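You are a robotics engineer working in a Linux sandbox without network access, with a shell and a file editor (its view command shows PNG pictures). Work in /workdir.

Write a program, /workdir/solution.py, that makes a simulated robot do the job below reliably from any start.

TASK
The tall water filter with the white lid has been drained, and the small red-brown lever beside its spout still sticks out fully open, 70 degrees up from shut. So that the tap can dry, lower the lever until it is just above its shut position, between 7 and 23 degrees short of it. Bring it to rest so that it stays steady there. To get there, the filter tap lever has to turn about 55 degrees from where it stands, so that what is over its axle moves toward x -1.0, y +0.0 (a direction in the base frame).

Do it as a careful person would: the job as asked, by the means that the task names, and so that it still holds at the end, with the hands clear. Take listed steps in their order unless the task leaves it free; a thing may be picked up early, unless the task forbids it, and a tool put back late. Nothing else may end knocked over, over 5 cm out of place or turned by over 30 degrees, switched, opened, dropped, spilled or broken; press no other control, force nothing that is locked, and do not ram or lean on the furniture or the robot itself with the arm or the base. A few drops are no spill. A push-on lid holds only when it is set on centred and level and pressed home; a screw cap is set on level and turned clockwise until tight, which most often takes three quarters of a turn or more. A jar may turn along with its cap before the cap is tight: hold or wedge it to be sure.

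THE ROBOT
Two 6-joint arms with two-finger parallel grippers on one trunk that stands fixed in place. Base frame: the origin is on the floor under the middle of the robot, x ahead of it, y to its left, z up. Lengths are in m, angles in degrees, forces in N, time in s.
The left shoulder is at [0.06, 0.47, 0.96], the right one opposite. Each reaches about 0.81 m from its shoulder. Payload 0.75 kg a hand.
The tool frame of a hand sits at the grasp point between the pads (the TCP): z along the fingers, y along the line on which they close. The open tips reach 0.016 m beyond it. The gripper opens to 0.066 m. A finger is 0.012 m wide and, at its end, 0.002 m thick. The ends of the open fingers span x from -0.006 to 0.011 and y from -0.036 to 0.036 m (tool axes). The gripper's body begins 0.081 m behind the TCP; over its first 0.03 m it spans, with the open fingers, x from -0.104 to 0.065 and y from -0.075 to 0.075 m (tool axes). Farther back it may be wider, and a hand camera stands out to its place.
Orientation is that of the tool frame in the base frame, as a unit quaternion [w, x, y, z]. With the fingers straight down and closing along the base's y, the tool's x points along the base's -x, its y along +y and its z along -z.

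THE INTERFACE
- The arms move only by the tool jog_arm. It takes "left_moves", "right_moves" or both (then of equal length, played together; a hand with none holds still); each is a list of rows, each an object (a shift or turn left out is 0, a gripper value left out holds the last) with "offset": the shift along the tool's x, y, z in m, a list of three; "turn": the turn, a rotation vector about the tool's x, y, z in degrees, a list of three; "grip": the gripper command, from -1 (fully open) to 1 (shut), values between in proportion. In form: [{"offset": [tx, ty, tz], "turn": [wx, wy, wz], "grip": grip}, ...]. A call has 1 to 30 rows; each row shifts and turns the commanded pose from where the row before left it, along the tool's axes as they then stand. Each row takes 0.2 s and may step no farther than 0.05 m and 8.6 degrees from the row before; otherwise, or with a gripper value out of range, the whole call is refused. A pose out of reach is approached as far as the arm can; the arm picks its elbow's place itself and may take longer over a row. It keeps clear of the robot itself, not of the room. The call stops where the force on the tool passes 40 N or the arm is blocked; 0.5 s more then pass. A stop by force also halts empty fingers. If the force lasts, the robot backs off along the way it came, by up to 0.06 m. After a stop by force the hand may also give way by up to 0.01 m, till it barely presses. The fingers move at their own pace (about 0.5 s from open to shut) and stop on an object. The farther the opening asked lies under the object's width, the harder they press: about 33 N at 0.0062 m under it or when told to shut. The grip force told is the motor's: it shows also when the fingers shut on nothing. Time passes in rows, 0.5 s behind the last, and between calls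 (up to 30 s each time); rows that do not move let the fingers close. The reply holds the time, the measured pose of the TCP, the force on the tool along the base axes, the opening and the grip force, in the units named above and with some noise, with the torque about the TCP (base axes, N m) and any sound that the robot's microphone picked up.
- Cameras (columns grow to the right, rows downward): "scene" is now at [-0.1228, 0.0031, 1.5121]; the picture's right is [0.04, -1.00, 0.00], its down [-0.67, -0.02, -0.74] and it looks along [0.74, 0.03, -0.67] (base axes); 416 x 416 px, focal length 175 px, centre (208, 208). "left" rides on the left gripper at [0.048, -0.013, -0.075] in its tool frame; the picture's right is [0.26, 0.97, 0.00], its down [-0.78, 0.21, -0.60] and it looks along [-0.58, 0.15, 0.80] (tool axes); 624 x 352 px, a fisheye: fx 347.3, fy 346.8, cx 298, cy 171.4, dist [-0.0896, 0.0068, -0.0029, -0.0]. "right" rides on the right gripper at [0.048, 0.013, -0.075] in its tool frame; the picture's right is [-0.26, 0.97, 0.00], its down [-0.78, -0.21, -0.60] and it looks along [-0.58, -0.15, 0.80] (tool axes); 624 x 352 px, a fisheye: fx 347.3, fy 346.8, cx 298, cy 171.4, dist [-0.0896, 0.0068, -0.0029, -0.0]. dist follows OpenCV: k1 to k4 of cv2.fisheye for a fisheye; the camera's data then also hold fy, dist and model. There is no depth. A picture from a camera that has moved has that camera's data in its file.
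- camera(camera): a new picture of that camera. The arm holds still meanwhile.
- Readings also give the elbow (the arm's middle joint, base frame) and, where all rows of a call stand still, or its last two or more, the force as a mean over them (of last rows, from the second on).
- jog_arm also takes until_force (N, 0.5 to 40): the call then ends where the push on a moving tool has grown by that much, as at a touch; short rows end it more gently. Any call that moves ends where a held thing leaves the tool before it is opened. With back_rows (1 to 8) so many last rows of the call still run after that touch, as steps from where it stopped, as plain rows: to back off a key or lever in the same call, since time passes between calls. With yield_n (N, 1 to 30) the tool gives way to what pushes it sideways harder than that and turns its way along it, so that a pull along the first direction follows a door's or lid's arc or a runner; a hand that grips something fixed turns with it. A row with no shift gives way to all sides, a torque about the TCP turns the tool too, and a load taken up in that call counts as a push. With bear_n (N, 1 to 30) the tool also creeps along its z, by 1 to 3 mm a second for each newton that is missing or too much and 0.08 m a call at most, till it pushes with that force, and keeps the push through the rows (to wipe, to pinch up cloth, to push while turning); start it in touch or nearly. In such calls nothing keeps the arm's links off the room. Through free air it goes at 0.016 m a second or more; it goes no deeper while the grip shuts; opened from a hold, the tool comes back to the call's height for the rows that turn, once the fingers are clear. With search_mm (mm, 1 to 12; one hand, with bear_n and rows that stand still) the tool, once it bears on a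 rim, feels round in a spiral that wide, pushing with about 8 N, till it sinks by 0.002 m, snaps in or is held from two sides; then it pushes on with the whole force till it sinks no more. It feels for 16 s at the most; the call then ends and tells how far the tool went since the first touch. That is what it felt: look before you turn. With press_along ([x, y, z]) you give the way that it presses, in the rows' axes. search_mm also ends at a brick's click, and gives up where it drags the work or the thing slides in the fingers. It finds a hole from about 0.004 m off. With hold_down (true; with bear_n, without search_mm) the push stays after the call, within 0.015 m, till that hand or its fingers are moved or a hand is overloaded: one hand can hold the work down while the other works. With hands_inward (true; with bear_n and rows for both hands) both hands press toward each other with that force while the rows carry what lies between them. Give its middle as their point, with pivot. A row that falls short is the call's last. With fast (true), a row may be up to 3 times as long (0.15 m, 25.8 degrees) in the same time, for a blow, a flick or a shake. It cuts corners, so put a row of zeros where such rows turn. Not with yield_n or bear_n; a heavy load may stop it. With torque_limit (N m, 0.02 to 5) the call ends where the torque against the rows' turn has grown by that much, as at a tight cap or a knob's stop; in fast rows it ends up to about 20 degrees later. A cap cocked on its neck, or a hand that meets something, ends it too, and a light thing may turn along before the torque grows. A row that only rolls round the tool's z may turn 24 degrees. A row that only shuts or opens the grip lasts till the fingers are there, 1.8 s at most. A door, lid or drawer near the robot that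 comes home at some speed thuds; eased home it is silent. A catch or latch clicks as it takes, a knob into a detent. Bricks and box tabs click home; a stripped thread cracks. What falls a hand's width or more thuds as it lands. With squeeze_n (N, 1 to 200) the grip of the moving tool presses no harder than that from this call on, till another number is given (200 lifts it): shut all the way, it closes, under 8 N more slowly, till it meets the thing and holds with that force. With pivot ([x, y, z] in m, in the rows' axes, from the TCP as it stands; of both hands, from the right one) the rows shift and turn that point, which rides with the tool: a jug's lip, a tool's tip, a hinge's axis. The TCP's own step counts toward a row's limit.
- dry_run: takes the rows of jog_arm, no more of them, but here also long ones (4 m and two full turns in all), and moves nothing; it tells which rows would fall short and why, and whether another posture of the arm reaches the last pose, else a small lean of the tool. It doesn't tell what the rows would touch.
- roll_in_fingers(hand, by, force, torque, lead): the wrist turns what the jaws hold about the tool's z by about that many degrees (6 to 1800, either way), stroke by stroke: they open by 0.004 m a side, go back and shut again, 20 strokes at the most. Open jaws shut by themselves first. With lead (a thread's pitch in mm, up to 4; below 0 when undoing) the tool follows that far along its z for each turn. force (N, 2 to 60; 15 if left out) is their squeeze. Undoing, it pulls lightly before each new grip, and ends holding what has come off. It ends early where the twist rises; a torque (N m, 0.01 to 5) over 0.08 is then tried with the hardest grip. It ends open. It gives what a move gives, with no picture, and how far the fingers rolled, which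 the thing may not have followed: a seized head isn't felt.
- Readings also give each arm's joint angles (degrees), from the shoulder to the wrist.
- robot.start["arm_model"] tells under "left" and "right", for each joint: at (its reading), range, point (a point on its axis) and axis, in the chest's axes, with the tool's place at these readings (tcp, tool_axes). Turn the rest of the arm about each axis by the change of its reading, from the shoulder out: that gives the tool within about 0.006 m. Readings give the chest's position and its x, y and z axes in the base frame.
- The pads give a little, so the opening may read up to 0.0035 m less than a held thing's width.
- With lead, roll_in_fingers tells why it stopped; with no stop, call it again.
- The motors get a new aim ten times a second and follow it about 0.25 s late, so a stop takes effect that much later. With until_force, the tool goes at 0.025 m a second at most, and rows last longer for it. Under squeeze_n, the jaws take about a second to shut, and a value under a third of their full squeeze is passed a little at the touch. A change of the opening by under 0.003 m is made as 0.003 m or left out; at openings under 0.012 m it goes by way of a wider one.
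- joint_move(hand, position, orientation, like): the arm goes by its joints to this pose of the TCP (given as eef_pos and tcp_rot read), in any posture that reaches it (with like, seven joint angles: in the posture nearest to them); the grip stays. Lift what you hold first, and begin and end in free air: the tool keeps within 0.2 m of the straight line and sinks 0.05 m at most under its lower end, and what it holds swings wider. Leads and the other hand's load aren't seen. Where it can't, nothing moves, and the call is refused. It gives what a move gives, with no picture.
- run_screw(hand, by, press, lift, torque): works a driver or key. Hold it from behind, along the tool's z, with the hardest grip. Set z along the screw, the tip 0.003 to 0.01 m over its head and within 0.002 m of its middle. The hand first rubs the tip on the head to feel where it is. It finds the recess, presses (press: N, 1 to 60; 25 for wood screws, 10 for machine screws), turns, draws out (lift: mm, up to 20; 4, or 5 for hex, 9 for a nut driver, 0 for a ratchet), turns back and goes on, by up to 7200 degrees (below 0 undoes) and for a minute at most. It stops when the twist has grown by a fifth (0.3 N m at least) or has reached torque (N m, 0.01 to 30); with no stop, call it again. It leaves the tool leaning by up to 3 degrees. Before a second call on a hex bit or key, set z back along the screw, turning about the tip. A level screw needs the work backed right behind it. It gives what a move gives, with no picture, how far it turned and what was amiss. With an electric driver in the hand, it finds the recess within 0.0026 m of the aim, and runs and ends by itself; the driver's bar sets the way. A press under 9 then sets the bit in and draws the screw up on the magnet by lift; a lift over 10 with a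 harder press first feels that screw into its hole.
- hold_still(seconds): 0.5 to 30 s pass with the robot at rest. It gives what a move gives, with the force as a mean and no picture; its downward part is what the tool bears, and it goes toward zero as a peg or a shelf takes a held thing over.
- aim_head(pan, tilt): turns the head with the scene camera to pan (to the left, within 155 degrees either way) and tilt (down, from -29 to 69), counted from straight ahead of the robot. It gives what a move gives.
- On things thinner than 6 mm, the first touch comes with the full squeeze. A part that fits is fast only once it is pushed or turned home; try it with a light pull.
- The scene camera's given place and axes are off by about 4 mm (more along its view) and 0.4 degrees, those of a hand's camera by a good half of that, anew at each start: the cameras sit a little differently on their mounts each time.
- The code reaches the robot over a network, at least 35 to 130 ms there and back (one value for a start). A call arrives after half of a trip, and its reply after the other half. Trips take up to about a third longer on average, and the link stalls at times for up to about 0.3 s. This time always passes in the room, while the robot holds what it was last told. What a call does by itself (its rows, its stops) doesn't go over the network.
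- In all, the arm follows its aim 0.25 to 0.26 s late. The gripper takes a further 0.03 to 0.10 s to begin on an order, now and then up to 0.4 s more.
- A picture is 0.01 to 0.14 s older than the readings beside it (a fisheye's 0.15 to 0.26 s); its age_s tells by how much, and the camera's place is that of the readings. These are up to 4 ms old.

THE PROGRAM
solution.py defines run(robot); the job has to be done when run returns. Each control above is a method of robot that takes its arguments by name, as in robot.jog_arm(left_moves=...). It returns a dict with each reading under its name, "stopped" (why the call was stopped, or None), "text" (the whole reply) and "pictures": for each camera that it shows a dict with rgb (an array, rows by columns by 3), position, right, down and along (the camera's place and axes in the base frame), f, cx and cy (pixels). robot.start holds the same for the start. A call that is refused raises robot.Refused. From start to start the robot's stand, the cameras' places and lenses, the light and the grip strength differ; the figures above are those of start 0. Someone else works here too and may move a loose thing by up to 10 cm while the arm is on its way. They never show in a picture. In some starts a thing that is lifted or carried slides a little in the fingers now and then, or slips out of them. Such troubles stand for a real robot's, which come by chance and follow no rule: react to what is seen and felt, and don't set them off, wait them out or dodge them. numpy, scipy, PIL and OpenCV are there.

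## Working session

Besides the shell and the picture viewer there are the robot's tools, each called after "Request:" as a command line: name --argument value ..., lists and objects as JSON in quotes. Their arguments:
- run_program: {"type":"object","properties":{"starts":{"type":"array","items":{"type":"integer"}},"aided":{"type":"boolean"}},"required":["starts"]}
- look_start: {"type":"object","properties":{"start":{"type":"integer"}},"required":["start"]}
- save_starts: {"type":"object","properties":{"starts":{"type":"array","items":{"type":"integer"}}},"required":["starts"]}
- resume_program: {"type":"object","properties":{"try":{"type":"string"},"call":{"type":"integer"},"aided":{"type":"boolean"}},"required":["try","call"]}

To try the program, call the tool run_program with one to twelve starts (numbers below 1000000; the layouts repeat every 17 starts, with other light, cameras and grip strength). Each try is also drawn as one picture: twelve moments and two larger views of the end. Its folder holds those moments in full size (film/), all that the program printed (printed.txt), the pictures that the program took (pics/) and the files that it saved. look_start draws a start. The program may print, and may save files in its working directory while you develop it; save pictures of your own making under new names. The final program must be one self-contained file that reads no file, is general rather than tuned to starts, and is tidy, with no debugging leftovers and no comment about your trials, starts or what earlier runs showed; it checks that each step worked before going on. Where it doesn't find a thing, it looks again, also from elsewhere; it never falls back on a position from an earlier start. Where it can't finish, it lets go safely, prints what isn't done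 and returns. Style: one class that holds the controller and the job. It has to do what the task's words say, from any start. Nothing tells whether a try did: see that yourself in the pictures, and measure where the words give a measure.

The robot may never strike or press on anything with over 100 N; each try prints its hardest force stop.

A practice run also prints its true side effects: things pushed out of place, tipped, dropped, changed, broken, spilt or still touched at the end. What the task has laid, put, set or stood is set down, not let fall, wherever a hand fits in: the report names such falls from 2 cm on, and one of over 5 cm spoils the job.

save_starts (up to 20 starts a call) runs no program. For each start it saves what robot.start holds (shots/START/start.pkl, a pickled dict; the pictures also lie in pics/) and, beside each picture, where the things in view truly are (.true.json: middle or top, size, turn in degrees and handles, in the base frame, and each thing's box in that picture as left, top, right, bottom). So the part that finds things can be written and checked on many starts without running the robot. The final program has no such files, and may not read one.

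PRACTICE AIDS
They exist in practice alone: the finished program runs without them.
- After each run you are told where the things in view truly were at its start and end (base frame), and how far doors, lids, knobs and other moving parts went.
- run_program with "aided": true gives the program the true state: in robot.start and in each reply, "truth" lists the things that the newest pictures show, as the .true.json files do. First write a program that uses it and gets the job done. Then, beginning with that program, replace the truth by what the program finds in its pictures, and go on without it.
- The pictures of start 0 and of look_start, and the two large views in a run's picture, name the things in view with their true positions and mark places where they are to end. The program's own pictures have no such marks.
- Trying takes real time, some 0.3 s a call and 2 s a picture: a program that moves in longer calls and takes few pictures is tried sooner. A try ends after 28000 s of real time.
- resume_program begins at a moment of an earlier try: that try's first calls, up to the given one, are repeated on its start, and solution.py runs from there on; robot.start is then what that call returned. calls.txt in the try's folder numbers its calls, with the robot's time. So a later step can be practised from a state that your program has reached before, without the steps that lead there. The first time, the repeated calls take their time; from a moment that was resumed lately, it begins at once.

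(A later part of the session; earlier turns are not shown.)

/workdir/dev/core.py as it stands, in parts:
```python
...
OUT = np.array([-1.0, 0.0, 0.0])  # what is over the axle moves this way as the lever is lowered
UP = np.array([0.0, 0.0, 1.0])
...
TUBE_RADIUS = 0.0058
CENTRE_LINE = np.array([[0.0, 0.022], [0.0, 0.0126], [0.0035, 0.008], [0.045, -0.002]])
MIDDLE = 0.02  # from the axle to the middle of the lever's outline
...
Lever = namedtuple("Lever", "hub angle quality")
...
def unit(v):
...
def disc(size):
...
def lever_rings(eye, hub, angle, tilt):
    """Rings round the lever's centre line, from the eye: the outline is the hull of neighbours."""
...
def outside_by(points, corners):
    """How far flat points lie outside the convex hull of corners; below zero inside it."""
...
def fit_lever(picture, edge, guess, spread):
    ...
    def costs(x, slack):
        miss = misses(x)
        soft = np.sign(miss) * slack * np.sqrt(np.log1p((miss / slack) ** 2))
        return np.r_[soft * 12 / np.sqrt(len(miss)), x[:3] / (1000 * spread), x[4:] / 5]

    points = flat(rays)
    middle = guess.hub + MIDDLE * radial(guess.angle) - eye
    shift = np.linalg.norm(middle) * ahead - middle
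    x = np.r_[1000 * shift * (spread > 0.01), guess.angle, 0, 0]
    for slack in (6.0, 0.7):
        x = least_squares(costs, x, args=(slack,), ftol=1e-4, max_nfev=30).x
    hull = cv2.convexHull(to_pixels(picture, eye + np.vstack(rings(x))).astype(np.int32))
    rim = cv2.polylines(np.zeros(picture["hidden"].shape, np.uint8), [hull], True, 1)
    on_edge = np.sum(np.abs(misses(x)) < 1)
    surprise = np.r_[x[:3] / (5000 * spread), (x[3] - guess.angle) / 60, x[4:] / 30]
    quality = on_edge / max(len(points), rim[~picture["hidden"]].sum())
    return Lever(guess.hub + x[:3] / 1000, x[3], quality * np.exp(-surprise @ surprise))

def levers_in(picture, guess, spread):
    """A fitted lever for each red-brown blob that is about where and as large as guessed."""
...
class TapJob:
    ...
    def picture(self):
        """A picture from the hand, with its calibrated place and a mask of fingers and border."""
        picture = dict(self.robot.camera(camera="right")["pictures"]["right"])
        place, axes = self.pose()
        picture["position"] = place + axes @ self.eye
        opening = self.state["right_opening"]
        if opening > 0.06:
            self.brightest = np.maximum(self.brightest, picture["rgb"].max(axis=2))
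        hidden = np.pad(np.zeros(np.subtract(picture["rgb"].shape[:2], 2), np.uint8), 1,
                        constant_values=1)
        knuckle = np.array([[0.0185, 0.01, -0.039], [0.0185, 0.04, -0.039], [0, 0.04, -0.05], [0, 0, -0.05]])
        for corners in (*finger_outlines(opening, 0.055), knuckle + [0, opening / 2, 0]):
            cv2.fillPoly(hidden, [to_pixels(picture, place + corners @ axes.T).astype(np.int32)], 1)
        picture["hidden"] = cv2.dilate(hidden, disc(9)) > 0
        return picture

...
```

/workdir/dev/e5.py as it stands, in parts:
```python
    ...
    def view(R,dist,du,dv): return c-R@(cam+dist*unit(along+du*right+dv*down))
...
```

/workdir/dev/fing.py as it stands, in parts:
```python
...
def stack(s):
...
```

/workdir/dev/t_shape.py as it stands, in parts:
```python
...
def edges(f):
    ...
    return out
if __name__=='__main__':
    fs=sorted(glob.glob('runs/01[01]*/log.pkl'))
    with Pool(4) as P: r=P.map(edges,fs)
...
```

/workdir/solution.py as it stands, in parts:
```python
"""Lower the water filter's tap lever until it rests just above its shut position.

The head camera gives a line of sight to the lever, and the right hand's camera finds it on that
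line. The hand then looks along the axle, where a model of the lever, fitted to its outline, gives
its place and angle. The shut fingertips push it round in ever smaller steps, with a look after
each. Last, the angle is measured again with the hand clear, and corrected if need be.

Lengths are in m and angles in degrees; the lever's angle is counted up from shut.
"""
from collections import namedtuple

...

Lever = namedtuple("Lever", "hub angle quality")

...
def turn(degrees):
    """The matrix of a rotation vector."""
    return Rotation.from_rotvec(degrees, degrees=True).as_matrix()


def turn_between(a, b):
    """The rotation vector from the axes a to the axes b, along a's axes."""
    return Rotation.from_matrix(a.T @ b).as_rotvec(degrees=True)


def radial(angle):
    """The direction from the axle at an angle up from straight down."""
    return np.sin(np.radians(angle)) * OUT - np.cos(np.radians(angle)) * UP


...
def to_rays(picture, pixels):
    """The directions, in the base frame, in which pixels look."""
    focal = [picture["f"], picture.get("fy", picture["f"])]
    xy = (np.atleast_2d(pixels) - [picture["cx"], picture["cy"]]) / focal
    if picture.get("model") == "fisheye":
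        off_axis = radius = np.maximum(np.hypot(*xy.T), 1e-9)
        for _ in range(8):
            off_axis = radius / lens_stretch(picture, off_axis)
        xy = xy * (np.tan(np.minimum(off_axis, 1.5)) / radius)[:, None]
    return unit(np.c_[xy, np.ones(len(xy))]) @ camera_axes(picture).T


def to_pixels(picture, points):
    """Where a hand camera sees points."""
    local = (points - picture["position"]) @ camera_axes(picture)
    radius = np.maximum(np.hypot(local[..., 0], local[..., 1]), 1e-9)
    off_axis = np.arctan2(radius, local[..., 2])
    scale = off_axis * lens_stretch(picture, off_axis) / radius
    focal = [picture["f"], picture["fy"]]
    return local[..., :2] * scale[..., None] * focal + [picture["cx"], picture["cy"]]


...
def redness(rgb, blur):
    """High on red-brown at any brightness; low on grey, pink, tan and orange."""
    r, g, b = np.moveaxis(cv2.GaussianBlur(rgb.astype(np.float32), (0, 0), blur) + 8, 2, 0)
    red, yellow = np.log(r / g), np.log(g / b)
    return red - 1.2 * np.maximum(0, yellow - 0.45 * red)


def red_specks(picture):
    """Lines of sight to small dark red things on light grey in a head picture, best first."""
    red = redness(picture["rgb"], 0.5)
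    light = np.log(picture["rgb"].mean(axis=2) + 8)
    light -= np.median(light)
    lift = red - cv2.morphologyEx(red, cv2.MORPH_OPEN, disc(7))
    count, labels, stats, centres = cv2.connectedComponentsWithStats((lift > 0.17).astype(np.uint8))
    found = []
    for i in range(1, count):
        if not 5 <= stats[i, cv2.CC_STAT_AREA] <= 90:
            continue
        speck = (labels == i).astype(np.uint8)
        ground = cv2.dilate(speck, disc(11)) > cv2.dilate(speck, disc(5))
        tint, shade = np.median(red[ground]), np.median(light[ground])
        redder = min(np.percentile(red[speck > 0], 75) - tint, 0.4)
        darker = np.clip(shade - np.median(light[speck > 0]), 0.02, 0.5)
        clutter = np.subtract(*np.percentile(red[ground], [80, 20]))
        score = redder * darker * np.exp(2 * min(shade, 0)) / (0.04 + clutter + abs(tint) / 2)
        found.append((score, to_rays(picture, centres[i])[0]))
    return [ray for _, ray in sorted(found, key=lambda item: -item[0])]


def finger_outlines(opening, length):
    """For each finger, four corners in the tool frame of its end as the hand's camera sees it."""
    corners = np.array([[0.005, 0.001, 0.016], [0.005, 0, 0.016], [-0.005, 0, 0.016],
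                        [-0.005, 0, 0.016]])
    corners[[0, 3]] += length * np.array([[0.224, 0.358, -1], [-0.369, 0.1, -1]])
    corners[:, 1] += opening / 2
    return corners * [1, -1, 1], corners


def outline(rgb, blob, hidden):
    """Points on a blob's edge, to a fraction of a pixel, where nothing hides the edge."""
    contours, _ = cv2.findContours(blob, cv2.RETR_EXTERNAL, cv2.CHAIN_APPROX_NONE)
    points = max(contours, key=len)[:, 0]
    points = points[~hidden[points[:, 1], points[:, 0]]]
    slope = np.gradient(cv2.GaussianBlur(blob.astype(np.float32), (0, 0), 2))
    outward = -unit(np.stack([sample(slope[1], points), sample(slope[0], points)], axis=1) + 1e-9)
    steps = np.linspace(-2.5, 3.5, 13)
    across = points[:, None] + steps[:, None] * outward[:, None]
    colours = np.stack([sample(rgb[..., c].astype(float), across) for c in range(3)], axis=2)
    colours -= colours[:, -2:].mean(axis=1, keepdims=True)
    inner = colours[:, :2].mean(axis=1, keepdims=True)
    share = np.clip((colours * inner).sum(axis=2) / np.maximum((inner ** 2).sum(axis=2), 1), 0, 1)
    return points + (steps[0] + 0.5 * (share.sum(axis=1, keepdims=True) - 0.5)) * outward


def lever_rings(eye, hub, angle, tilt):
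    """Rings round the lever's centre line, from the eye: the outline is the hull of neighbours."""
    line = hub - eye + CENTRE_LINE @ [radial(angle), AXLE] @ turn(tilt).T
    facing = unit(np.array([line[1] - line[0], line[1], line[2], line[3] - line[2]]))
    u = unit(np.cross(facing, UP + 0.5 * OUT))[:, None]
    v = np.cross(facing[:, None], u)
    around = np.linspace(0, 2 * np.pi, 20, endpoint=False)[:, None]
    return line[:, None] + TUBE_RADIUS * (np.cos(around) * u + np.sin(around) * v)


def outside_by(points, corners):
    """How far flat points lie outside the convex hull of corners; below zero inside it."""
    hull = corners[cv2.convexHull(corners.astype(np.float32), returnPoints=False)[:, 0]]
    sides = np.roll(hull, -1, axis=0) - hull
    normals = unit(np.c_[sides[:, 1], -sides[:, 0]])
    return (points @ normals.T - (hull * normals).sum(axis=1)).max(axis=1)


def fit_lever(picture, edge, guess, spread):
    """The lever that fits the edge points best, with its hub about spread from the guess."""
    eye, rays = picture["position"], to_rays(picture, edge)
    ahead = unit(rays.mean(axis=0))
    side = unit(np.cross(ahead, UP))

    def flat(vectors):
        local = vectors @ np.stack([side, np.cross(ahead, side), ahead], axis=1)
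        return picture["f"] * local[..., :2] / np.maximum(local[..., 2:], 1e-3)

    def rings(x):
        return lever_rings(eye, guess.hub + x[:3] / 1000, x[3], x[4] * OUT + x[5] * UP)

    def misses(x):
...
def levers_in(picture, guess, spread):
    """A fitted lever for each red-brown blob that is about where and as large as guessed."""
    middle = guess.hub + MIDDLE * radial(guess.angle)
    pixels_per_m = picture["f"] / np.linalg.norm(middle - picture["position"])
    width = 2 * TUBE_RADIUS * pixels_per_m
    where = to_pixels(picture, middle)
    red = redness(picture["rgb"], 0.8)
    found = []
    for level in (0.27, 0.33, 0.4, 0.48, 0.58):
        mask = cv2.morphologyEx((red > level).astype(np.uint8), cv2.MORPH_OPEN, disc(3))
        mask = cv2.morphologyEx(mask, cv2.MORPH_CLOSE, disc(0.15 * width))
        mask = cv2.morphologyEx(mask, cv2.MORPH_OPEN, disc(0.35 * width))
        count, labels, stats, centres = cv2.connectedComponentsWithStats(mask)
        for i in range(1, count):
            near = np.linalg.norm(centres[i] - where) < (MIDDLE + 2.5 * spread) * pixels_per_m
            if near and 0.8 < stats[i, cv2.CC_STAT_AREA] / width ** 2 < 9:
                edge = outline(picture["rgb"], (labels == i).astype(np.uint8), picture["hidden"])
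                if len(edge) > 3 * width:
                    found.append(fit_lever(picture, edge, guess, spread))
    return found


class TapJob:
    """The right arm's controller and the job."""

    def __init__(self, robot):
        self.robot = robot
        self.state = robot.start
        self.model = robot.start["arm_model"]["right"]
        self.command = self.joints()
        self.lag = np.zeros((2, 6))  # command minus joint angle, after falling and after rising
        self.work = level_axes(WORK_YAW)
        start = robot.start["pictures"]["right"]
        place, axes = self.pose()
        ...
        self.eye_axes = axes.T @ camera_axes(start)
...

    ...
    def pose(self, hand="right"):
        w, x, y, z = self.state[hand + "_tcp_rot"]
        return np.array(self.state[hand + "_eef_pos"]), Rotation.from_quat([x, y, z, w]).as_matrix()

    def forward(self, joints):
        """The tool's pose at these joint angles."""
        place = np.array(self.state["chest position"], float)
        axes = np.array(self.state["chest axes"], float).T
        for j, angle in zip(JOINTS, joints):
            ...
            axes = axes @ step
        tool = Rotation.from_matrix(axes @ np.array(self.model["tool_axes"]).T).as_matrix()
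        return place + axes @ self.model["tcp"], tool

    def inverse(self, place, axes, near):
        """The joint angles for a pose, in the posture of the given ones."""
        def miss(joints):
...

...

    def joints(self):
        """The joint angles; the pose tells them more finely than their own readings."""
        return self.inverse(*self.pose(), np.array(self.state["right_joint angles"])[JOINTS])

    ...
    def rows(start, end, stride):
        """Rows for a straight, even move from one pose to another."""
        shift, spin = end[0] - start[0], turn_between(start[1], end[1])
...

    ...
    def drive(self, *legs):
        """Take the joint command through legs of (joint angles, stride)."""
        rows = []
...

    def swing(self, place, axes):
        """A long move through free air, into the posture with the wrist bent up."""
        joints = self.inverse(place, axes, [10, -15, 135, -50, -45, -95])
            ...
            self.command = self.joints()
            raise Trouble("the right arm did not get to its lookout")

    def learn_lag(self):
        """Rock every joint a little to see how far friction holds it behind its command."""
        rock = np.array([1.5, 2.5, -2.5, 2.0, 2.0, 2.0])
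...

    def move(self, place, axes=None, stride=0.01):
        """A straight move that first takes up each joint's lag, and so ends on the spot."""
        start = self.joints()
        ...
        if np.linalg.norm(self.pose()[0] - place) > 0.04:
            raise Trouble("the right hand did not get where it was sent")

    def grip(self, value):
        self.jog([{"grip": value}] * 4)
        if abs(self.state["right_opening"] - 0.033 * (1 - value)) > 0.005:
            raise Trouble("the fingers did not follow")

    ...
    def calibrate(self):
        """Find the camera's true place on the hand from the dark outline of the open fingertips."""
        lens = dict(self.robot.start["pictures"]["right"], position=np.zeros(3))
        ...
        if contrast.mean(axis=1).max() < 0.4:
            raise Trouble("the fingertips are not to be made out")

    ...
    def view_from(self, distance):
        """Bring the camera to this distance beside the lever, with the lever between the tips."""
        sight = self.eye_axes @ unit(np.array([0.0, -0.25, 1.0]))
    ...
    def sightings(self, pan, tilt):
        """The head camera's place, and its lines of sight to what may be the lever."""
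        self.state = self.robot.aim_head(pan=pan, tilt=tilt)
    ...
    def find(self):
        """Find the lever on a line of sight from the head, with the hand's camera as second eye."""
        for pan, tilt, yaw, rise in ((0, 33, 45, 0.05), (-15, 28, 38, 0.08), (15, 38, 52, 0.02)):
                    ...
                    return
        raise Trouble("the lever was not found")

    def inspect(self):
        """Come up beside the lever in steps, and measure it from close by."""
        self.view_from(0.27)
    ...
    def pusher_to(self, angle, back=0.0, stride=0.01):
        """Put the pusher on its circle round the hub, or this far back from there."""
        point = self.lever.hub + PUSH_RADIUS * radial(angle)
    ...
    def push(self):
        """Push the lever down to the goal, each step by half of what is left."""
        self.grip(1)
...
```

```bash
cd /workdir; cat > dev/t_shape2.py <<'E'
import sys; sys.path.insert(0,'dev')
import core,pickle,numpy as np,cv2,glob
from core import *
from scipy.sparse import lil_matrix
np.set_printoptions(suppress=True,precision=2,linewidth=150)
D=pickle.load(open('dev/edges.pkl','rb'))
F=[]
for r,(f,o) in enumerate(D.items()):
    for k in (0,1,3,5,len(o)-3,len(o)-1): 
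        x=o[k]; rays=x['rays'][::3]; ahead=unit(rays.mean(0));side=unit(np.cross(ahead,UP));B=np.stack([side,np.cross(ahead,side),ahead],1)
        l=rays@B;F.append((r,x,B,347*l[:,:2]/l[:,2:]))
NR=len(D);S0=np.array([22,12.6,3.5,8,45,-2]);NS=6
def res(v):
    s=S0+v[:NS];core.CENTRE_LINE=np.array([[0,s[0]],[0,s[1]],[s[2],s[3]],[s[4],s[5]]])/1000
    out=[]
    for k,(r,x,B,pts) in enumerate(F):
        w=v[NS+3*r:NS+3*r+3];h=v[NS+3*NR+3*k:][:3]
        R=lever_rings(x['eye'],x['fit'][0]+h/1000,x['true']+4+w[0],w[1]*OUT+w[2]*UP)@B;R=347*R[...,:2]/R[...,2:]
        m=np.min([outside_by(pts,np.vstack(R[i:i+2])) for i in range(3)],axis=0)
        out.append(np.sign(m)*0.7*np.sqrt(np.log1p((m/0.7)**2)));out.append(h/10)
    return np.concatenate(out+[v[NS:NS+3*NR]/4,v[:NS]/[5,3,3,0.1,5,10]])
n=NS+3*NR+3*len(F);r0=res(np.zeros(n));J=lil_matrix((len(r0),n),dtype=int);a=0
for k,(r,x,B,pts) in enumerate(F):
    b=a+len(pts)+3;J[a:b,:NS]=1;J[a:b,NS+3*r:NS+3*r+3]=1;J[a:b,NS+3*NR+3*k:NS+3*NR+3*k+3]=1;a=b
for i in range(3*NR):J[a+i,NS+i]=1
for i in range(NS):J[a+3*NR+i,i]=1
fit=least_squares(res,np.zeros(n),jac_sparsity=J,max_nfev=40,x_scale='jac',diff_step=None)
print(r0@r0/2,fit.cost,S0+fit.x[:NS]);print(fit.x[NS:NS+3*NR].reshape(-1,3))
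E
time python3 dev/t_shape2.py
```

```text
3780.703332333409 1311.8888942444075 [21.41 12.26  3.39  7.99 44.28 -2.18]
[[ 1.03 -3.62 -2.37]
 [-0.09  0.76 -2.76]
 [ 5.63 -4.83 -7.29]
 [ 1.17  0.62 -4.91]
 [ 0.01  1.09 -2.27]
 [-1.    0.35 -2.76]
 [ 1.45  1.71 -4.71]
 [ 1.42 -2.34 -3.46]
 [ 2.2   1.38 -3.11]
 [ 4.43 -0.61 -2.88]
 [ 2.24 -1.89 -3.37]
 [-0.22 -2.93 -4.26]
 [ 3.87 -2.74 -4.63]
 [-1.47  2.67 -0.49]
 [ 0.1  -1.61 -1.02]]
real	0m21.839s
user	0m21.916s
sys	0m0.084s
```

```bash
cd /workdir; python3 - <<'E'
s=open('dev/core.py').read()
s=s.replace('CENTRE_LINE = np.array([[0.0, 0.022], [0.0, 0.0126], [0.0035, 0.008], [0.045, -0.002]])','CENTRE_LINE = np.array([[0.0, 0.0214], [0.0, 0.0123], [0.0034, 0.008], [0.0443, -0.0022]])')
s=s.replace('cv2.dilate(hidden, disc(9))','cv2.dilate(hidden, disc(15))')
open('dev/core.py','w').write(s)
E
cat > dev/t_var.py <<'E'
import sys; sys.path.insert(0,'dev')
import pickle,numpy as np,cv2,glob,types
from multiprocessing import Pool
np.set_printoptions(suppress=True,precision=1,linewidth=150)
cv2.setNumThreads(1)
V={
'base':[],
'three':[('(6.0, 0.7)','(6.0, 2.0, 0.7)')],
'stiff':[('soft * 12 /','soft * (12 if slack < 1 else 1.5) /')],
'stiff3':[('soft * 12 /','soft * (8.4 / slack) /'),('(6.0, 0.7)','(6.0, 2.0, 0.7)')],
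'stiff3t':[('soft * 12 /','soft * (8.4 / slack) /'),('(6.0, 0.7)','(6.0, 2.0, 0.7)'),('x[4:] / 5]','x[4:] / 2.5]')],
}
def one(a):
    name,f=a
    src=open('dev/core.py').read()
    for x,y in V[name]: assert x in src; src=src.replace(x,y)
    c=types.ModuleType('c');exec(src,c.__dict__)
    out=[]
    for i,l in enumerate(pickle.load(open(f,'rb'))):
        if i<1 or not l.get('fit'): continue
        p=l['p']
        if f<'runs/012': p['hidden']=cv2.dilate(p['hidden'].astype(np.uint8),c.disc(7))>0
        g=max(c.levers_in(p,c.Lever(*l['guess']),l['spread']),key=lambda k:k.quality)
        out.append((i,g.angle-l['truth']['now'],g.quality,l['spread'],l['truth']['now']))
    o=np.array(out);o[:,1]-=o[2,1];return o
if __name__=='__main__':
    fs=sorted(glob.glob('runs/01[01]*/log.pkl'))
    for name in sys.argv[1:]:
        with Pool(2) as P: r=P.map(one,[(name,f) for f in fs])
        a=np.vstack(r)
        for tag,m in (('early',a[:,0]<3),('track',(a[:,3]<0.01)&(a[:,4]<40)),('final',(a[:,3]>0.01)&(a[:,4]<40))):
            e=a[m,1];print(name,tag,'mean %.1f sd %.1f min %.1f max %.1f q %.2f qmin %.2f'%(e.mean(),e.std(),e.min(),e.max(),a[m,2].mean(),a[m,2].min()),flush=True)
E
time python3 dev/t_var.py base three stiff stiff3 stiff3t
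```

```text
base early mean -0.6 sd 1.1 min -3.6 max 1.3 q 0.66 qmin 0.34
base track mean 2.8 sd 2.3 min -2.0 max 9.2 q 0.66 qmin 0.40
base final mean 1.5 sd 1.1 min -0.8 max 3.0 q 0.85 qmin 0.70
three early mean -0.5 sd 1.1 min -3.6 max 1.3 q 0.66 qmin 0.34
three track mean 2.8 sd 2.3 min -2.0 max 9.3 q 0.66 qmin 0.39
three final mean 1.6 sd 1.1 min -0.8 max 3.1 q 0.85 qmin 0.70
stiff early mean -0.4 sd 1.1 min -3.6 max 1.3 q 0.68 qmin 0.47
stiff track mean 2.8 sd 1.8 min -2.0 max 7.2 q 0.68 qmin 0.41
stiff final mean 1.5 sd 1.1 min -0.8 max 3.0 q 0.85 qmin 0.70
stiff3 early mean -0.4 sd 1.1 min -3.6 max 1.3 q 0.68 qmin 0.47
stiff3 track mean 2.7 sd 1.8 min -2.9 max 7.2 q 0.68 qmin 0.40
stiff3 final mean 1.5 sd 1.1 min -0.8 max 3.0 q 0.85 qmin 0.70
stiff3t early mean 0.1 sd 0.8 min -2.6 max 1.5 q 0.73 qmin 0.52
stiff3t track mean 1.8 sd 1.3 min 0.0 max 5.4 q 0.70 qmin 0.39
stiff3t final mean 1.1 sd 0.9 min -0.5 max 2.6 q 0.86 qmin 0.73
real	4m27.449s
user	8m28.723s
sys	0m3.866s
```

```bash
cd /workdir; python3 - <<'E'
s=open('dev/t_var.py').read()
s=s.replace("'base':[],","""'base':[],
't15':[('soft * 12 /','soft * (8.4 / slack) /'),('x[4:] / 5]','x[4:] / 1.5]')],
't08':[('soft * 12 /','soft * (8.4 / slack) /'),('x[4:] / 5]','x[4:] / 0.8]')],
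't0':[('soft * 12 /','soft * (8.4 / slack) /'),('x[4:] / 5]','x[4:] / 0.05]')],""")
open('dev/t_var.py','w').write(s)
E
time python3 dev/t_var.py t15 t08 t0
```

```text
t15 early mean 0.1 sd 0.7 min -1.9 max 1.5 q 0.73 qmin 0.52
t15 track mean 1.4 sd 1.4 min -1.1 max 5.3 q 0.70 qmin 0.41
t15 final mean 0.9 sd 1.0 min -0.7 max 3.6 q 0.85 qmin 0.68
t08 early mean -0.0 sd 0.6 min -1.6 max 1.1 q 0.71 qmin 0.44
t08 track mean 1.1 sd 1.4 min -1.3 max 5.0 q 0.69 qmin 0.41
t08 final mean 0.9 sd 1.1 min -0.9 max 3.8 q 0.84 qmin 0.66
t0 early mean -0.0 sd 0.6 min -1.5 max 1.0 q 0.71 qmin 0.47
t0 track mean 1.0 sd 1.5 min -1.6 max 4.9 q 0.68 qmin 0.40
t0 final mean 0.9 sd 1.1 min -1.0 max 4.0 q 0.83 qmin 0.66
real	2m4.181s
user	3m55.402s
sys	0m2.206s
```

```bash
cd /workdir; cp dev/core.py dev/core_v1.py; cat > dev/core.py <<'E'
"""Lower the water filter's tap lever until it rests just above its shut position.

The head camera gives a line of sight to the lever, and the right hand's camera finds it on that
line. The hand then looks along the axle, where a model of the lever, fitted to its outline, gives
its place and angle. The shut fingertips push it round in ever smaller steps, with a look after
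each. Last, the angle is measured again with the hand clear, and corrected if need be.

Lengths are in m and angles in degrees; the lever's angle is counted up from shut.
A step that does not work raises RuntimeError; the hand then backs off and begins anew.
"""
from collections import namedtuple

import cv2
import numpy as np
from scipy.ndimage import map_coordinates
from scipy.optimize import least_squares
from scipy.spatial.transform import Rotation

# The job.
OUT = np.array([-1.0, 0.0, 0.0])  # what is over the axle moves this way as the lever is lowered
UP = np.array([0.0, 0.0, 1.0])
AXLE = np.cross(OUT, UP)
OPEN, LOWEST, HIGHEST = 70.0, 7.0, 23.0
GOAL = (LOWEST + HIGHEST) / 2
GOOD_ENOUGH = 4.5  # a measured angle this near the goal leaves room for the error of measuring

# The lever is a bent tube. Its centre line is given as (out from the axle, along the axle) from
# the hub: the point of the axle abreast of the part that gets pushed.
TUBE_RADIUS = 0.0058
CENTRE_LINE = np.array([[0.0, 0.0214], [0.0, 0.0123], [0.0034, 0.008], [0.0443, -0.0022]])
MIDDLE = 0.02  # from the axle to the middle of the lever's outline

# The hand works level, from the side of the lever that faces away from the spout, and is rolled
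# so that its camera looks slightly down along the axle.
WORK_YAWS = (55, 62, 50, 58)  # one for each attempt, so that each sees the lever from elsewhere
LIFT_YAW = 85  # reaches into the gap between the lever and the filter
ROLL = -45
PUSHER = np.array([0.0, 0.0, 0.004])  # the point of the shut fingers that goes round the hub
PUSH_RADIUS = 0.037
TOUCH, CLEAR = 24, 44  # this far round from the lever, the pusher touches it or is clear of it
REACH = 0.58  # how far ahead of the robot a thing to be worked on is first sought
LOOKOUT_ZONE = np.array([[0.42, -0.38, 1.05], [0.42, -0.1, 1.25]])  # free air by the right arm
WRIST_UP = [10, -15, 135, -50, -45, -95]  # joint angles of the posture for level work
JOINTS = [0, 1, 3, 4, 5, 6]  # the six of the seven readings that move

Lever = namedtuple("Lever", "hub angle quality")


def unit(v):
    return v / np.linalg.norm(v, axis=-1, keepdims=True)


def turn(degrees):
    """The matrix of a rotation vector."""
    return Rotation.from_rotvec(degrees, degrees=True).as_matrix()


def turn_between(a, b):
    """The rotation vector from the axes a to the axes b, along a's axes."""
    return Rotation.from_matrix(a.T @ b).as_rotvec(degrees=True)


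def radial(angle):
    """The direction from the axle at an angle up from straight down."""
    return np.sin(np.radians(angle)) * OUT - np.cos(np.radians(angle)) * UP


def level_axes(yaw):
    """Tool axes with level fingers that point this far to the left of the way to the tap."""
    z = turn(yaw * UP) @ -OUT
    return np.stack([np.cross(z, UP), -UP, z], axis=1) @ turn([0, 0, ROLL])


def straight_rows(start, end, stride):
    """Rows for a straight, even move from one pose to another."""
    shift, spin = end[0] - start[0], turn_between(start[1], end[1])
    count = int(np.ceil(max(np.linalg.norm(shift) / stride, np.linalg.norm(spin) / 6, 1)))
    return [{"offset": ((start[1] @ turn(spin * i / count)).T @ shift / count).tolist(),
             "turn": (spin / count).tolist()} for i in range(count)]


def camera_axes(picture):
    return np.stack([picture["right"], picture["down"], picture["along"]], axis=1)


def lens_stretch(picture, off_axis):
    return np.polyval([*picture["dist"][::-1], 1.0], off_axis ** 2)


def to_rays(picture, pixels):
    """The directions, in the base frame, in which pixels look."""
    focal = [picture["f"], picture.get("fy", picture["f"])]
    xy = (np.atleast_2d(pixels) - [picture["cx"], picture["cy"]]) / focal
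    if picture.get("model") == "fisheye":
        off_axis = radius = np.maximum(np.hypot(*xy.T), 1e-9)
        for _ in range(8):
            off_axis = radius / lens_stretch(picture, off_axis)
        xy = xy * (np.tan(np.minimum(off_axis, 1.5)) / radius)[:, None]
    return unit(np.c_[xy, np.ones(len(xy))]) @ camera_axes(picture).T


def to_pixels(picture, points):
    """Where a hand camera sees points."""
    local = (points - picture["position"]) @ camera_axes(picture)
    radius = np.maximum(np.hypot(local[..., 0], local[..., 1]), 1e-9)
    off_axis = np.arctan2(radius, local[..., 2])
    scale = off_axis * lens_stretch(picture, off_axis) / radius
    focal = [picture["f"], picture["fy"]]
    return local[..., :2] * scale[..., None] * focal + [picture["cx"], picture["cy"]]


def sample(image, pixels):
    return map_coordinates(image, [pixels[..., 1], pixels[..., 0]], order=1, mode="nearest")


def disc(size):
    return cv2.getStructuringElement(cv2.MORPH_ELLIPSE, (int(size) | 1,) * 2)


def redness(rgb, blur):
    """High on red-brown at any brightness; low on grey, pink, tan and orange."""
    r, g, b = np.moveaxis(cv2.GaussianBlur(rgb.astype(np.float32), (0, 0), blur) + 8, 2, 0)
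    red, yellow = np.log(r / g), np.log(g / b)
    return red - 1.2 * np.maximum(0, yellow - 0.45 * red)


def red_specks(picture):
    """Lines of sight to small dark red things on light grey in a head picture, best first."""
    red = redness(picture["rgb"], 0.5)
    light = np.log(picture["rgb"].mean(axis=2) + 8)
    light -= np.median(light)
    mask = cv2.morphologyEx(red, cv2.MORPH_TOPHAT, disc(7)) > 0.17
    count, labels, stats, centres = cv2.connectedComponentsWithStats(mask.astype(np.uint8))
    found = []
    for i in range(1, count):
        if not 5 <= stats[i, cv2.CC_STAT_AREA] <= 90:
            continue
        speck = (labels == i).astype(np.uint8)
        ground = cv2.dilate(speck, disc(11)) > cv2.dilate(speck, disc(5))
        tint, shade = np.median(red[ground]), np.median(light[ground])
        redder = min(np.percentile(red[speck > 0], 75) - tint, 0.4)
        darker = np.clip(shade - np.median(light[speck > 0]), 0.02, 0.5)
        clutter = np.subtract(*np.percentile(red[ground], [80, 20]))
        score = redder * darker * np.exp(2 * min(shade, 0)) / (0.04 + clutter + abs(tint) / 2)
        found.append((score, to_rays(picture, centres[i])[0]))
    return [ray for _, ray in sorted(found, key=lambda item: -item[0])]


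def finger_outlines(opening, length):
    """For each finger, four corners in the tool frame of its end as the hand's camera sees it."""
    corners = np.array([[0.005, 0.001, 0.016], [0.005, 0, 0.016], [-0.005, 0, 0.016],
                        [-0.005, 0, 0.016]])
    corners[[0, 3]] += length * np.array([[0.224, 0.358, -1], [-0.369, 0.1, -1]])
    corners[:, 1] += opening / 2
    return corners * [1, -1, 1], corners


def hidden_parts(picture, place, axes, opening):
    """A mask of a hand picture's border and of what the fingers cover."""
    knuckle = np.array([[0.0185, 0.01, -0.039], [0.0185, 0.04, -0.039], [0, 0.04, -0.05],
                        [0, 0, -0.05]]) + [0, opening / 2, 0]
    mask = np.ones(picture["rgb"].shape[:2], np.uint8)
    mask[1:-1, 1:-1] = 0
    for corners in (*finger_outlines(opening, 0.055), knuckle):
        cv2.fillPoly(mask, [to_pixels(picture, place + corners @ axes.T).astype(np.int32)], 1)
    return cv2.dilate(mask, disc(15)) > 0


def outline(rgb, blob, hidden):
    """Points on a blob's edge, to a fraction of a pixel, where nothing hides the edge."""
    contours, _ = cv2.findContours(blob, cv2.RETR_EXTERNAL, cv2.CHAIN_APPROX_NONE)
    points = max(contours, key=len)[:, 0]
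    points = points[~hidden[points[:, 1], points[:, 0]]]
    slope = np.gradient(cv2.GaussianBlur(blob.astype(np.float32), (0, 0), 2))
    outward = -unit(np.stack([sample(slope[1], points), sample(slope[0], points)], axis=1) + 1e-9)
    steps = np.linspace(-2.5, 3.5, 13)
    across = points[:, None] + steps[:, None] * outward[:, None]
    colours = np.stack([sample(rgb[..., c].astype(float), across) for c in range(3)], axis=2)
    colours -= colours[:, -2:].mean(axis=1, keepdims=True)
    inner = colours[:, :2].mean(axis=1, keepdims=True)
    share = np.clip((colours * inner).sum(axis=2) / np.maximum((inner ** 2).sum(axis=2), 1), 0, 1)
    return points + (steps[0] + 0.5 * (share.sum(axis=1, keepdims=True) - 0.5)) * outward


def lever_rings(eye, hub, angle, tilt):
    """Rings round the lever's centre line, from the eye: the outline is the hull of neighbours."""
    line = hub - eye + CENTRE_LINE @ [radial(angle), AXLE] @ turn(tilt).T
    facing = unit(np.array([line[1] - line[0], line[1], line[2], line[3] - line[2]]))
    u = unit(np.cross(facing, UP + 0.5 * OUT))[:, None]
    v = np.cross(facing[:, None], u)
    around = np.linspace(0, 2 * np.pi, 20, endpoint=False)[:, None]
    return line[:, None] + TUBE_RADIUS * (np.cos(around) * u + np.sin(around) * v)


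def outside_by(points, corners):
    """How far flat points lie outside the convex hull of corners; below zero inside it."""
    hull = corners[cv2.convexHull(corners.astype(np.float32), returnPoints=False)[:, 0]]
    sides = np.roll(hull, -1, axis=0) - hull
    normals = unit(np.c_[sides[:, 1], -sides[:, 0]])
    return (points @ normals.T - (hull * normals).sum(axis=1)).max(axis=1)


def fit_lever(picture, edge, guess, spread):
    """The lever that fits the edge points best, with its hub about spread from the guess.

    The unknowns x are the hub's shift in mm, the angle, and two small tilts of the axle.
    The quality is the share of the outline that fits, lessened as the fit strays from the guess.
    """
    eye, rays = picture["position"], to_rays(picture, edge)
    ahead = unit(rays.mean(axis=0))
    side = unit(np.cross(ahead, UP))

    def flat(vectors):
        local = vectors @ np.stack([side, np.cross(ahead, side), ahead], axis=1)
        return picture["f"] * local[..., :2] / np.maximum(local[..., 2:], 1e-3)

    def rings(x):
        return lever_rings(eye, guess.hub + x[:3] / 1000, x[3], x[4] * OUT + x[5] * UP)

    def misses(x):
        seen = flat(rings(x))
        return np.min([outside_by(points, np.vstack(seen[i:i + 2])) for i in range(3)], axis=0)

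    def costs(x, slack):
        miss = misses(x)
        soft = np.sign(miss) * np.sqrt(70 * np.log1p((miss / slack) ** 2) / len(miss))
        return np.r_[soft, x[:3] / (1000 * spread), x[4:] / 2.5]

    points = flat(rays)
    x = np.array([0, 0, 0, guess.angle, 0, 0], float)
    if spread > 0.01:
        middle = guess.hub + MIDDLE * radial(guess.angle) - eye
        x[:3] = 1000 * (np.linalg.norm(middle) * ahead - middle)
    for slack in (6.0, 2.0, 0.7):
        x = least_squares(costs, x, args=(slack,), ftol=1e-4, max_nfev=30).x
    hull = cv2.convexHull(to_pixels(picture, eye + np.vstack(rings(x))).astype(np.int32))
    rim = cv2.polylines(np.zeros(picture["hidden"].shape, np.uint8), [hull], True, 1)
    share = np.sum(np.abs(misses(x)) < 1) / max(len(points), rim[~picture["hidden"]].sum())
    stray = np.r_[x[:3] / (5000 * spread), (x[3] - guess.angle) / 60, x[4:] / 30]
    return Lever(guess.hub + x[:3] / 1000, x[3], share * np.exp(-stray @ stray))


def levers_in(picture, guess, spread):
    """A fitted lever for each red-brown blob that is about where and as large as guessed."""
    middle = guess.hub + MIDDLE * radial(guess.angle)
    pixels_per_m = picture["f"] / np.linalg.norm(middle - picture["position"])
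    width = 2 * TUBE_RADIUS * pixels_per_m
    where = to_pixels(picture, middle)
    red = redness(picture["rgb"], 0.8)
    found = []
    for level in (0.27, 0.33, 0.4, 0.48, 0.58):
        mask = cv2.morphologyEx((red > level).astype(np.uint8), cv2.MORPH_OPEN, disc(3))
        mask = cv2.morphologyEx(mask, cv2.MORPH_CLOSE, disc(0.15 * width))
        mask = cv2.morphologyEx(mask, cv2.MORPH_OPEN, disc(0.35 * width))
        count, labels, stats, centres = cv2.connectedComponentsWithStats(mask)
        for i in range(1, count):
            near = np.linalg.norm(centres[i] - where) < (MIDDLE + 2.5 * spread) * pixels_per_m
            if near and 0.8 < stats[i, cv2.CC_STAT_AREA] / width ** 2 < 9:
                edge = outline(picture["rgb"], (labels == i).astype(np.uint8), picture["hidden"])
                if len(edge) > 2 * width:
                    found.append(fit_lever(picture, edge, guess, spread))
    return found


class TapJob:
    """The right arm's controller and the job."""

    def __init__(self, robot):
        self.robot = robot
        self.state = robot.start
        self.model = robot.start["arm_model"]["right"]
        self.command = self.joints()
        self.lag = np.zeros((2, 6))  # command minus joint angle, after falling and after rising
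        self.work = level_axes(WORK_YAWS[0])
        first = robot.start["pictures"]["right"]
        place, axes = self.pose()
        self.eye = axes.T @ (first["position"] - place)  # the camera's place and axes on the tool
        self.eye_axes = axes.T @ camera_axes(first)
        self.brightest = first["rgb"].max(axis=2)  # over many views, only the fingers stay dark
        self.lever = None
        self.zero = None  # the fitted angle of the shut lever

    # The arm.

    def pose(self, hand="right"):
        w, x, y, z = self.state[hand + "_tcp_rot"]
        return np.array(self.state[hand + "_eef_pos"]), Rotation.from_quat([x, y, z, w]).as_matrix()

    def forward(self, joints):
        """The tool's pose at these joint angles."""
        place = np.array(self.state["chest position"], float)
        axes = np.array(self.state["chest axes"], float).T
        for j, angle in zip(JOINTS, joints):
            step = turn(unit(np.array(self.model["axis"][j])) * (angle - self.model["at"][j]))
            place = place + axes @ (np.eye(3) - step) @ self.model["point"][j]
            axes = axes @ step
        tool = Rotation.from_matrix(axes @ np.array(self.model["tool_axes"]).T).as_matrix()
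        return place + axes @ self.model["tcp"], tool

    def inverse(self, place, axes, near):
        """The joint angles for a pose, in the posture of the given ones."""
        def miss(joints):
            at, turned = self.forward(joints)
            return np.r_[1000 * (at - place), 3 * turn_between(axes, turned)]

        fit = least_squares(miss, near, max_nfev=60)
        if np.abs(fit.fun).max() > 1:
            raise RuntimeError("the right hand does not reach that far")
        return fit.x

    def joints(self):
        """The joint angles; the pose tells them more finely than their own readings."""
        return self.inverse(*self.pose(), np.array(self.state["right_joint angles"])[JOINTS])

    def jog(self, rows, hand="right"):
        rows = rows + [{"offset": [0, 0, 0]}]
        for first in range(0, len(rows), 30):
            self.state = self.robot.jog_arm(**{hand + "_moves": rows[first:first + 30]})
            if self.state["stopped"]:
                self.command = self.joints()
                raise RuntimeError(f"the {hand} arm was stopped: {self.state['stopped']}")

    def drive(self, *legs):
        """Take the joint command through legs of (joint angles, stride)."""
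        rows, command = [], self.command
        for goal, stride in legs:
            rows += straight_rows(self.forward(command), self.forward(goal), stride)
            command = goal
        self.jog(rows)
        self.command = command

    def swing(self, place, axes):
        """A long move through free air, into the posture with the wrist bent up."""
        joints = self.inverse(place, axes, WRIST_UP)
        x, y, z, w = Rotation.from_matrix(axes).as_quat()
        self.state = self.robot.joint_move(hand="right", position=place.tolist(),
                                           orientation=[w, x, y, z],
                                           like=np.insert(joints, 2, 0).tolist())
        if self.state["stopped"] or np.abs(self.joints() - joints).max() > 10:
            self.command = self.joints()
            raise RuntimeError("the right arm did not get to its lookout")
        self.command = joints

    def learn_lag(self):
        """Rock every joint a little to see how far friction holds it behind its command."""
        rock = np.array([1.5, 2.5, -2.5, 2.0, 2.0, 2.0])
        middle = self.command
        for way in (1, -1, 1):
            self.drive((middle + way * rock, 0.01))
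            self.lag[(way * rock > 0).astype(int), range(6)] = self.command - self.joints()

    def move(self, place, axes, stride):
        """A straight move that first takes up each joint's lag, and so ends on the spot."""
        start = self.joints()
        end = self.inverse(place, axes, start)
        which = (end > start).astype(int), np.arange(6)
        sag = self.lag.mean(axis=0)
        lead = (self.lag[which] - sag) * np.where(np.abs(end - start) > 0.04, 1.0, 0.7)
        self.drive((start + sag + 0.85 * lead, 0.045), (end + sag + lead, stride))
        now = self.joints()
        moved = (now - start) * np.sign(end - start) > 0.15
        self.lag[which] += 0.4 * moved * (self.command - now - self.lag[which])
        if np.linalg.norm(self.pose()[0] - place) > 0.04:
            raise RuntimeError("the right hand did not get where it was sent")

    def grip(self, value):
        """Open (-1) or shut (1) the empty fingers."""
        for _ in range(3):
            if abs(self.state["right_opening"] - 0.033 * (1 - value)) < 0.004:
                return
            self.jog([{"grip": value}] * 4)
        raise RuntimeError("the fingers do not follow")

    # Seeing.

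    def picture(self):
        """A picture from the hand, with its calibrated place and a mask of what is hidden."""
        picture = dict(self.robot.camera(camera="right")["pictures"]["right"])
        place, axes = self.pose()
        opening = self.state["right_opening"]
        picture["position"] = place + axes @ self.eye
        picture["hidden"] = hidden_parts(picture, place, axes, opening)
        if opening > 0.06:
            self.brightest = np.maximum(self.brightest, picture["rgb"].max(axis=2))
        return picture

    def calibrate(self):
        """Find the camera's true place on the hand from the dark outline of the open fingertips."""
        lens = dict(self.robot.start["pictures"]["right"], position=np.zeros(3))
        lens["right"], lens["down"], lens["along"] = self.eye_axes.T
        eye, points, outward = self.eye, [], []
        for way, corners in zip((1, -1), finger_outlines(self.state["right_opening"], 0.025)):
            for a, b in zip(corners, corners[1:]):
                dx, dy = unit(to_pixels(lens, b - eye) - to_pixels(lens, a - eye))
                points += list(np.linspace(a, b, 12)[1:-1])
                outward += [[way * dy, -way * dx]] * 10
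        light = np.log(cv2.GaussianBlur(self.brightest.astype(np.float32), (0, 0), 1) + 20)
        grid = np.mgrid[-7:8, -7:8, -7:8].reshape(3, -1).T
        for pitch, reach in ((0.002, 5.0), (0.0004, 1.5)):
            eyes = eye + pitch * grid
            pixels = to_pixels(lens, np.array(points) - eyes[:, None])
            step = reach * np.array(outward)
            contrast = np.tanh(3 * (sample(light, pixels + step) - sample(light, pixels - step)))
            eye = eyes[contrast.mean(axis=1).argmax()]
        if contrast.mean(axis=1).max() < 0.4:
            raise RuntimeError("the fingertips are not to be made out")
        self.eye = eye

    def see(self, guess, spread, least=0.25):
        """The lever as it is now, within about spread of the guess."""
        for _ in range(2):
            found = levers_in(self.picture(), guess, spread)
            best = max(found, key=lambda lever: lever.quality, default=None)
            if best and best.quality > least:
                return best
        raise RuntimeError("the lever is not where it was")

    def sightings(self, pan, tilt):
        """The head camera's place, and its lines of sight to what may be the lever."""
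        self.state = self.robot.aim_head(pan=pan, tilt=tilt)
        picture = self.robot.camera(camera="scene")["pictures"]["scene"]
        rays = [ray for ray in red_specks(picture)
                if abs(ray[1]) < 0.6 * ray[0] and -1.2 * ray[0] < ray[2] < -0.15 * ray[0]]
        return picture["position"], rays[:2]

    def find(self):
        """Find the lever on a line of sight from the head, with the hand's camera as second eye."""
        angle = OPEN if self.zero is None else self.lever.angle
        for pan, tilt, yaw, rise in ((0, 33, 45, 0.05), (-15, 28, 38, 0.08), (15, 38, 52, 0.02)):
            head, rays = self.sightings(pan, tilt)
            for ray in rays:
                spot = head + ray * (REACH - head[0]) / ray[0]
                self.move(np.clip(spot + [0, -0.28, rise], *LOOKOUT_ZONE), level_axes(yaw), 0.04)
                guess = Lever(spot - MIDDLE * radial(angle), angle, 0)
                found = []
                for lever in levers_in(self.picture(), guess, 0.06):
                    sight = lever.hub + MIDDLE * radial(lever.angle) - head
                    off = sight - (sight @ ray) * ray
                    quality = lever.quality * np.exp(-off @ off / 0.1 ** 2)
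                    found.append(Lever(lever.hub - off, lever.angle, quality))
                best = max(found, key=lambda lever: lever.quality, default=None)
                if best and best.quality > 0.25:
                    return best
        raise RuntimeError("the lever was not found")

    def view_from(self, distance):
        """Bring the camera to this distance beside the lever, with the lever between the tips."""
        sight = self.eye_axes @ unit(np.array([0.0, -0.25, 1.0]))
        middle = self.lever.hub + MIDDLE * radial(45)
        self.move(middle - self.work @ (self.eye + distance * sight), self.work, 0.025)

    def measure(self):
        """Measure the lever with the hand clear of it, always from the same point of view."""
        for _ in range(3):
            aimed_at = self.lever.hub
            self.view_from(0.16)
            self.grip(-1)
            self.lever = self.see(self.lever, 0.02, least=0.45)
            if np.linalg.norm(self.lever.hub - aimed_at) < 0.015:
                return
        raise RuntimeError("the lever does not stay in one place")

    def angle(self):
        return self.lever.angle - self.zero

    # The job.

    def prepare(self):
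        """Clear the head camera's view, and bring the open right hand to its lookout."""
        place, axes = self.pose("left")
        if place[1] < 0.3:
            aside = np.array([0.28, 0.35, place[2]])
            self.jog(straight_rows((place, axes), (aside, axes), 0.04), "left")
        self.grip(-1)
        lookout = np.clip([0, -0.32, 1.11], *LOOKOUT_ZONE)
        if self.joints()[4] > 0:  # the wrist is still bent down
            self.swing(lookout, level_axes(45))
        else:
            self.move(lookout, level_axes(45), 0.04)

    def inspect(self):
        """Come up beside the lever in steps, and measure it from close by."""
        self.view_from(0.27)
        self.learn_lag()
        self.lever = self.see(self.lever, 0.04)
        self.view_from(0.2)
        self.lever = self.see(self.lever, 0.02)
        self.calibrate()
        self.measure()
        if self.zero is None:
            if abs(self.lever.angle - OPEN) > 20:
                raise RuntimeError("what was found does not stand like the open lever")
            self.zero = self.lever.angle - OPEN

    def pusher_angle(self):
        place, axes = self.pose()
        arm = place + axes @ PUSHER - self.lever.hub
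        return np.degrees(np.arctan2(arm @ OUT, -arm @ UP))

    def pusher_to(self, angle, back=0.0, stride=0.01):
        """Put the pusher on its circle round the hub, or this far back from there."""
        point = self.lever.hub + PUSH_RADIUS * radial(angle)
        self.move(point - self.work @ (PUSHER + [0, 0, back]), self.work, stride)

    def lower(self):
        """Push the lever down to the goal, each step by half of what is left."""
        self.grip(1)
        self.pusher_to(self.lever.angle + CLEAR, back=0.03)
        self.lever = self.see(self.lever, 0.005)
        self.pusher_to(self.lever.angle + CLEAR)
        for _ in range(20):
            left = self.angle() - GOAL
            self.pusher_to(self.pusher_angle() - np.clip(left / 2, 2.5, 14), stride=0.003)
            expected = min(self.lever.angle, self.pusher_angle() - TOUCH)
            seen = self.see(self.lever._replace(angle=expected), 0.003)
            self.lever = self.lever._replace(angle=seen.angle)
            if self.angle() < GOAL + 3.5:  # the lever goes on a little before the fingers are off
                break
            if self.pusher_angle() < self.lever.angle + TOUCH / 4:
                raise RuntimeError("the fingers slipped past the lever")
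        self.pusher_to(self.lever.angle + CLEAR)
        self.pusher_to(self.lever.angle + CLEAR, back=0.05)

    def lift(self):
        """Hook the fingertips behind a lever that is too low, and draw it up past the goal."""
        lowering, self.work = self.work, level_axes(LIFT_YAW)
        self.view_from(0.2)
        self.lever = self.see(self.lever, 0.02)
        self.measure()
        self.grip(1)
        behind, top = self.lever.angle - TOUCH - 4, self.zero + HIGHEST + 5
        self.pusher_to(behind, back=0.03)
        self.lever = self.see(self.lever, 0.005)
        self.pusher_to(behind, back=0.004, stride=0.004)
        self.pusher_to(top - TOUCH, back=0.004, stride=0.003)
        self.pusher_to(top - TOUCH - 8, back=0.06)
        self.lever = self.lever._replace(angle=top)
        self.work = lowering
        self.view_from(0.2)

    def adjust(self):
        """Move the lever until two measures, some seconds apart, show it at rest near the goal."""
        for _ in range(6):
            before = self.angle()
            if before > GOAL + GOOD_ENOUGH:
                self.lower()
            elif before < GOAL - GOOD_ENOUGH:
                self.lift()
            else:
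                self.state = self.robot.hold_still(seconds=3)
            self.measure()
            near = max(abs(before - GOAL), abs(self.angle() - GOAL)) <= GOOD_ENOUGH
            if near and abs(self.angle() - before) < 2:
                return
        raise RuntimeError("the lever does not come to rest near the goal")

    def back_off(self):
        """Draw the hand straight back, clear of the lever and the filter."""
        try:
            place, axes = self.pose()
            if place[0] > LOOKOUT_ZONE[1, 0] + 0.03:
                self.move(place - 0.1 * axes[:, 2], axes, 0.02)
        except (RuntimeError, self.robot.Refused) as trouble:
            print(f"The hand could not back off fully: {trouble}.")

    def run(self):
        for yaw in WORK_YAWS:
            self.work = level_axes(yaw)
            try:
                self.prepare()
                self.lever = self.find()
                self.inspect()
                self.adjust()
                print(f"Done: the lever rests {self.angle():.0f} degrees short of shut.")
                return
            except (RuntimeError, self.robot.Refused) as trouble:
                print(f"Backing off: {trouble}.")
            finally:
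                self.back_off()
        last = "untouched" if self.zero is None else f"last seen at {self.angle():.0f} degrees"
        print(f"Not done: the lever ({last}) is not known to rest "
              f"{LOWEST:.0f} to {HIGHEST:.0f} degrees short of shut.")


def run(robot):
    TapJob(robot).run()
E
cat > dev/wrap.py <<'E'


# ---- dev wrapper
import pickle, time
np.set_printoptions(suppress=True)
def run(robot):
    log=[];lines=[]
    class Spy:
        Refused=robot.Refused; start=robot.start; truth=None
        def __getattr__(s,k):
            f=getattr(robot,k)
            def g(**kw):
                r=f(**kw)
                for t in r.get('truth') or []:
                    if 'lever' in t['name']: Spy.truth=t
                return r
            return g
    class Dev(TapJob):
        def picture(s):
            p=super().picture(); log.append(dict(p=p,truth=Spy.truth,state={k:v for k,v in s.state.items() if k.startswith('right')},guess=None,eye=s.eye)); return p
        def see(s,guess,spread,*a,**k):
            n=len(log)
            try: L=super().see(guess,spread,*a,**k)
            finally:
                for l in log[n:]: l['spread']=spread;l['guess']=tuple(guess)
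            log[-1]['fit']=tuple(L);log[-1]['zero']=s.zero
            t=Spy.truth;pl,ax=s.pose();arm=pl+ax@PUSHER-s.lever.hub
            if VERBOSE: print('%2d t%.0f hub'%(len(log)-1,s.state['time']),(L.hub*1000).round(0),'fit %.1f'%L.angle,'ang %s'%('-' if s.zero is None else '%.1f'%(L.angle-s.zero)),'true',t and t['now'],'q %.2f'%L.quality,'pusher %.0f r %.0f y %.0f'%(s.pusher_angle(),1000*np.hypot(arm[0],arm[2]),1000*arm[1]))
            return L
        def find(s):
            L=super().find(); print('found',L.hub.round(3),round(L.angle),round(L.quality,2)); return L
    Dev=patch(Dev)
    try: Dev(Spy()).run()
    finally: pickle.dump(log,open('log.pkl','wb'))
VERBOSE=True
def patch(c): return c
E
cat > dev/p_over.py <<'E'
def patch(c):
    class P(c):
        first=True
        def lower(s):
            global GOAL
            if s.first:
                s.first=False;GOAL=3.0
                try: super().lower()
                finally: GOAL=15.0
            else: super().lower()
        def pusher_to(s,*a,**k):
            super().pusher_to(*a,**k)
            if s.work[0,2]<0.2:
                s.picture();print('   lift',np.round(a),k,'at %.0f'%s.pusher_angle(),'true',log_truth(s),s.state['right_ft_force'],s.state['right_joint angles'])
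    return P
def log_truth(s): return s.robot.truth['now']
E
cat dev/core.py dev/wrap.py dev/p_over.py > solution.py; awk 'length>100' dev/core.py
```

```text
(no output)
```

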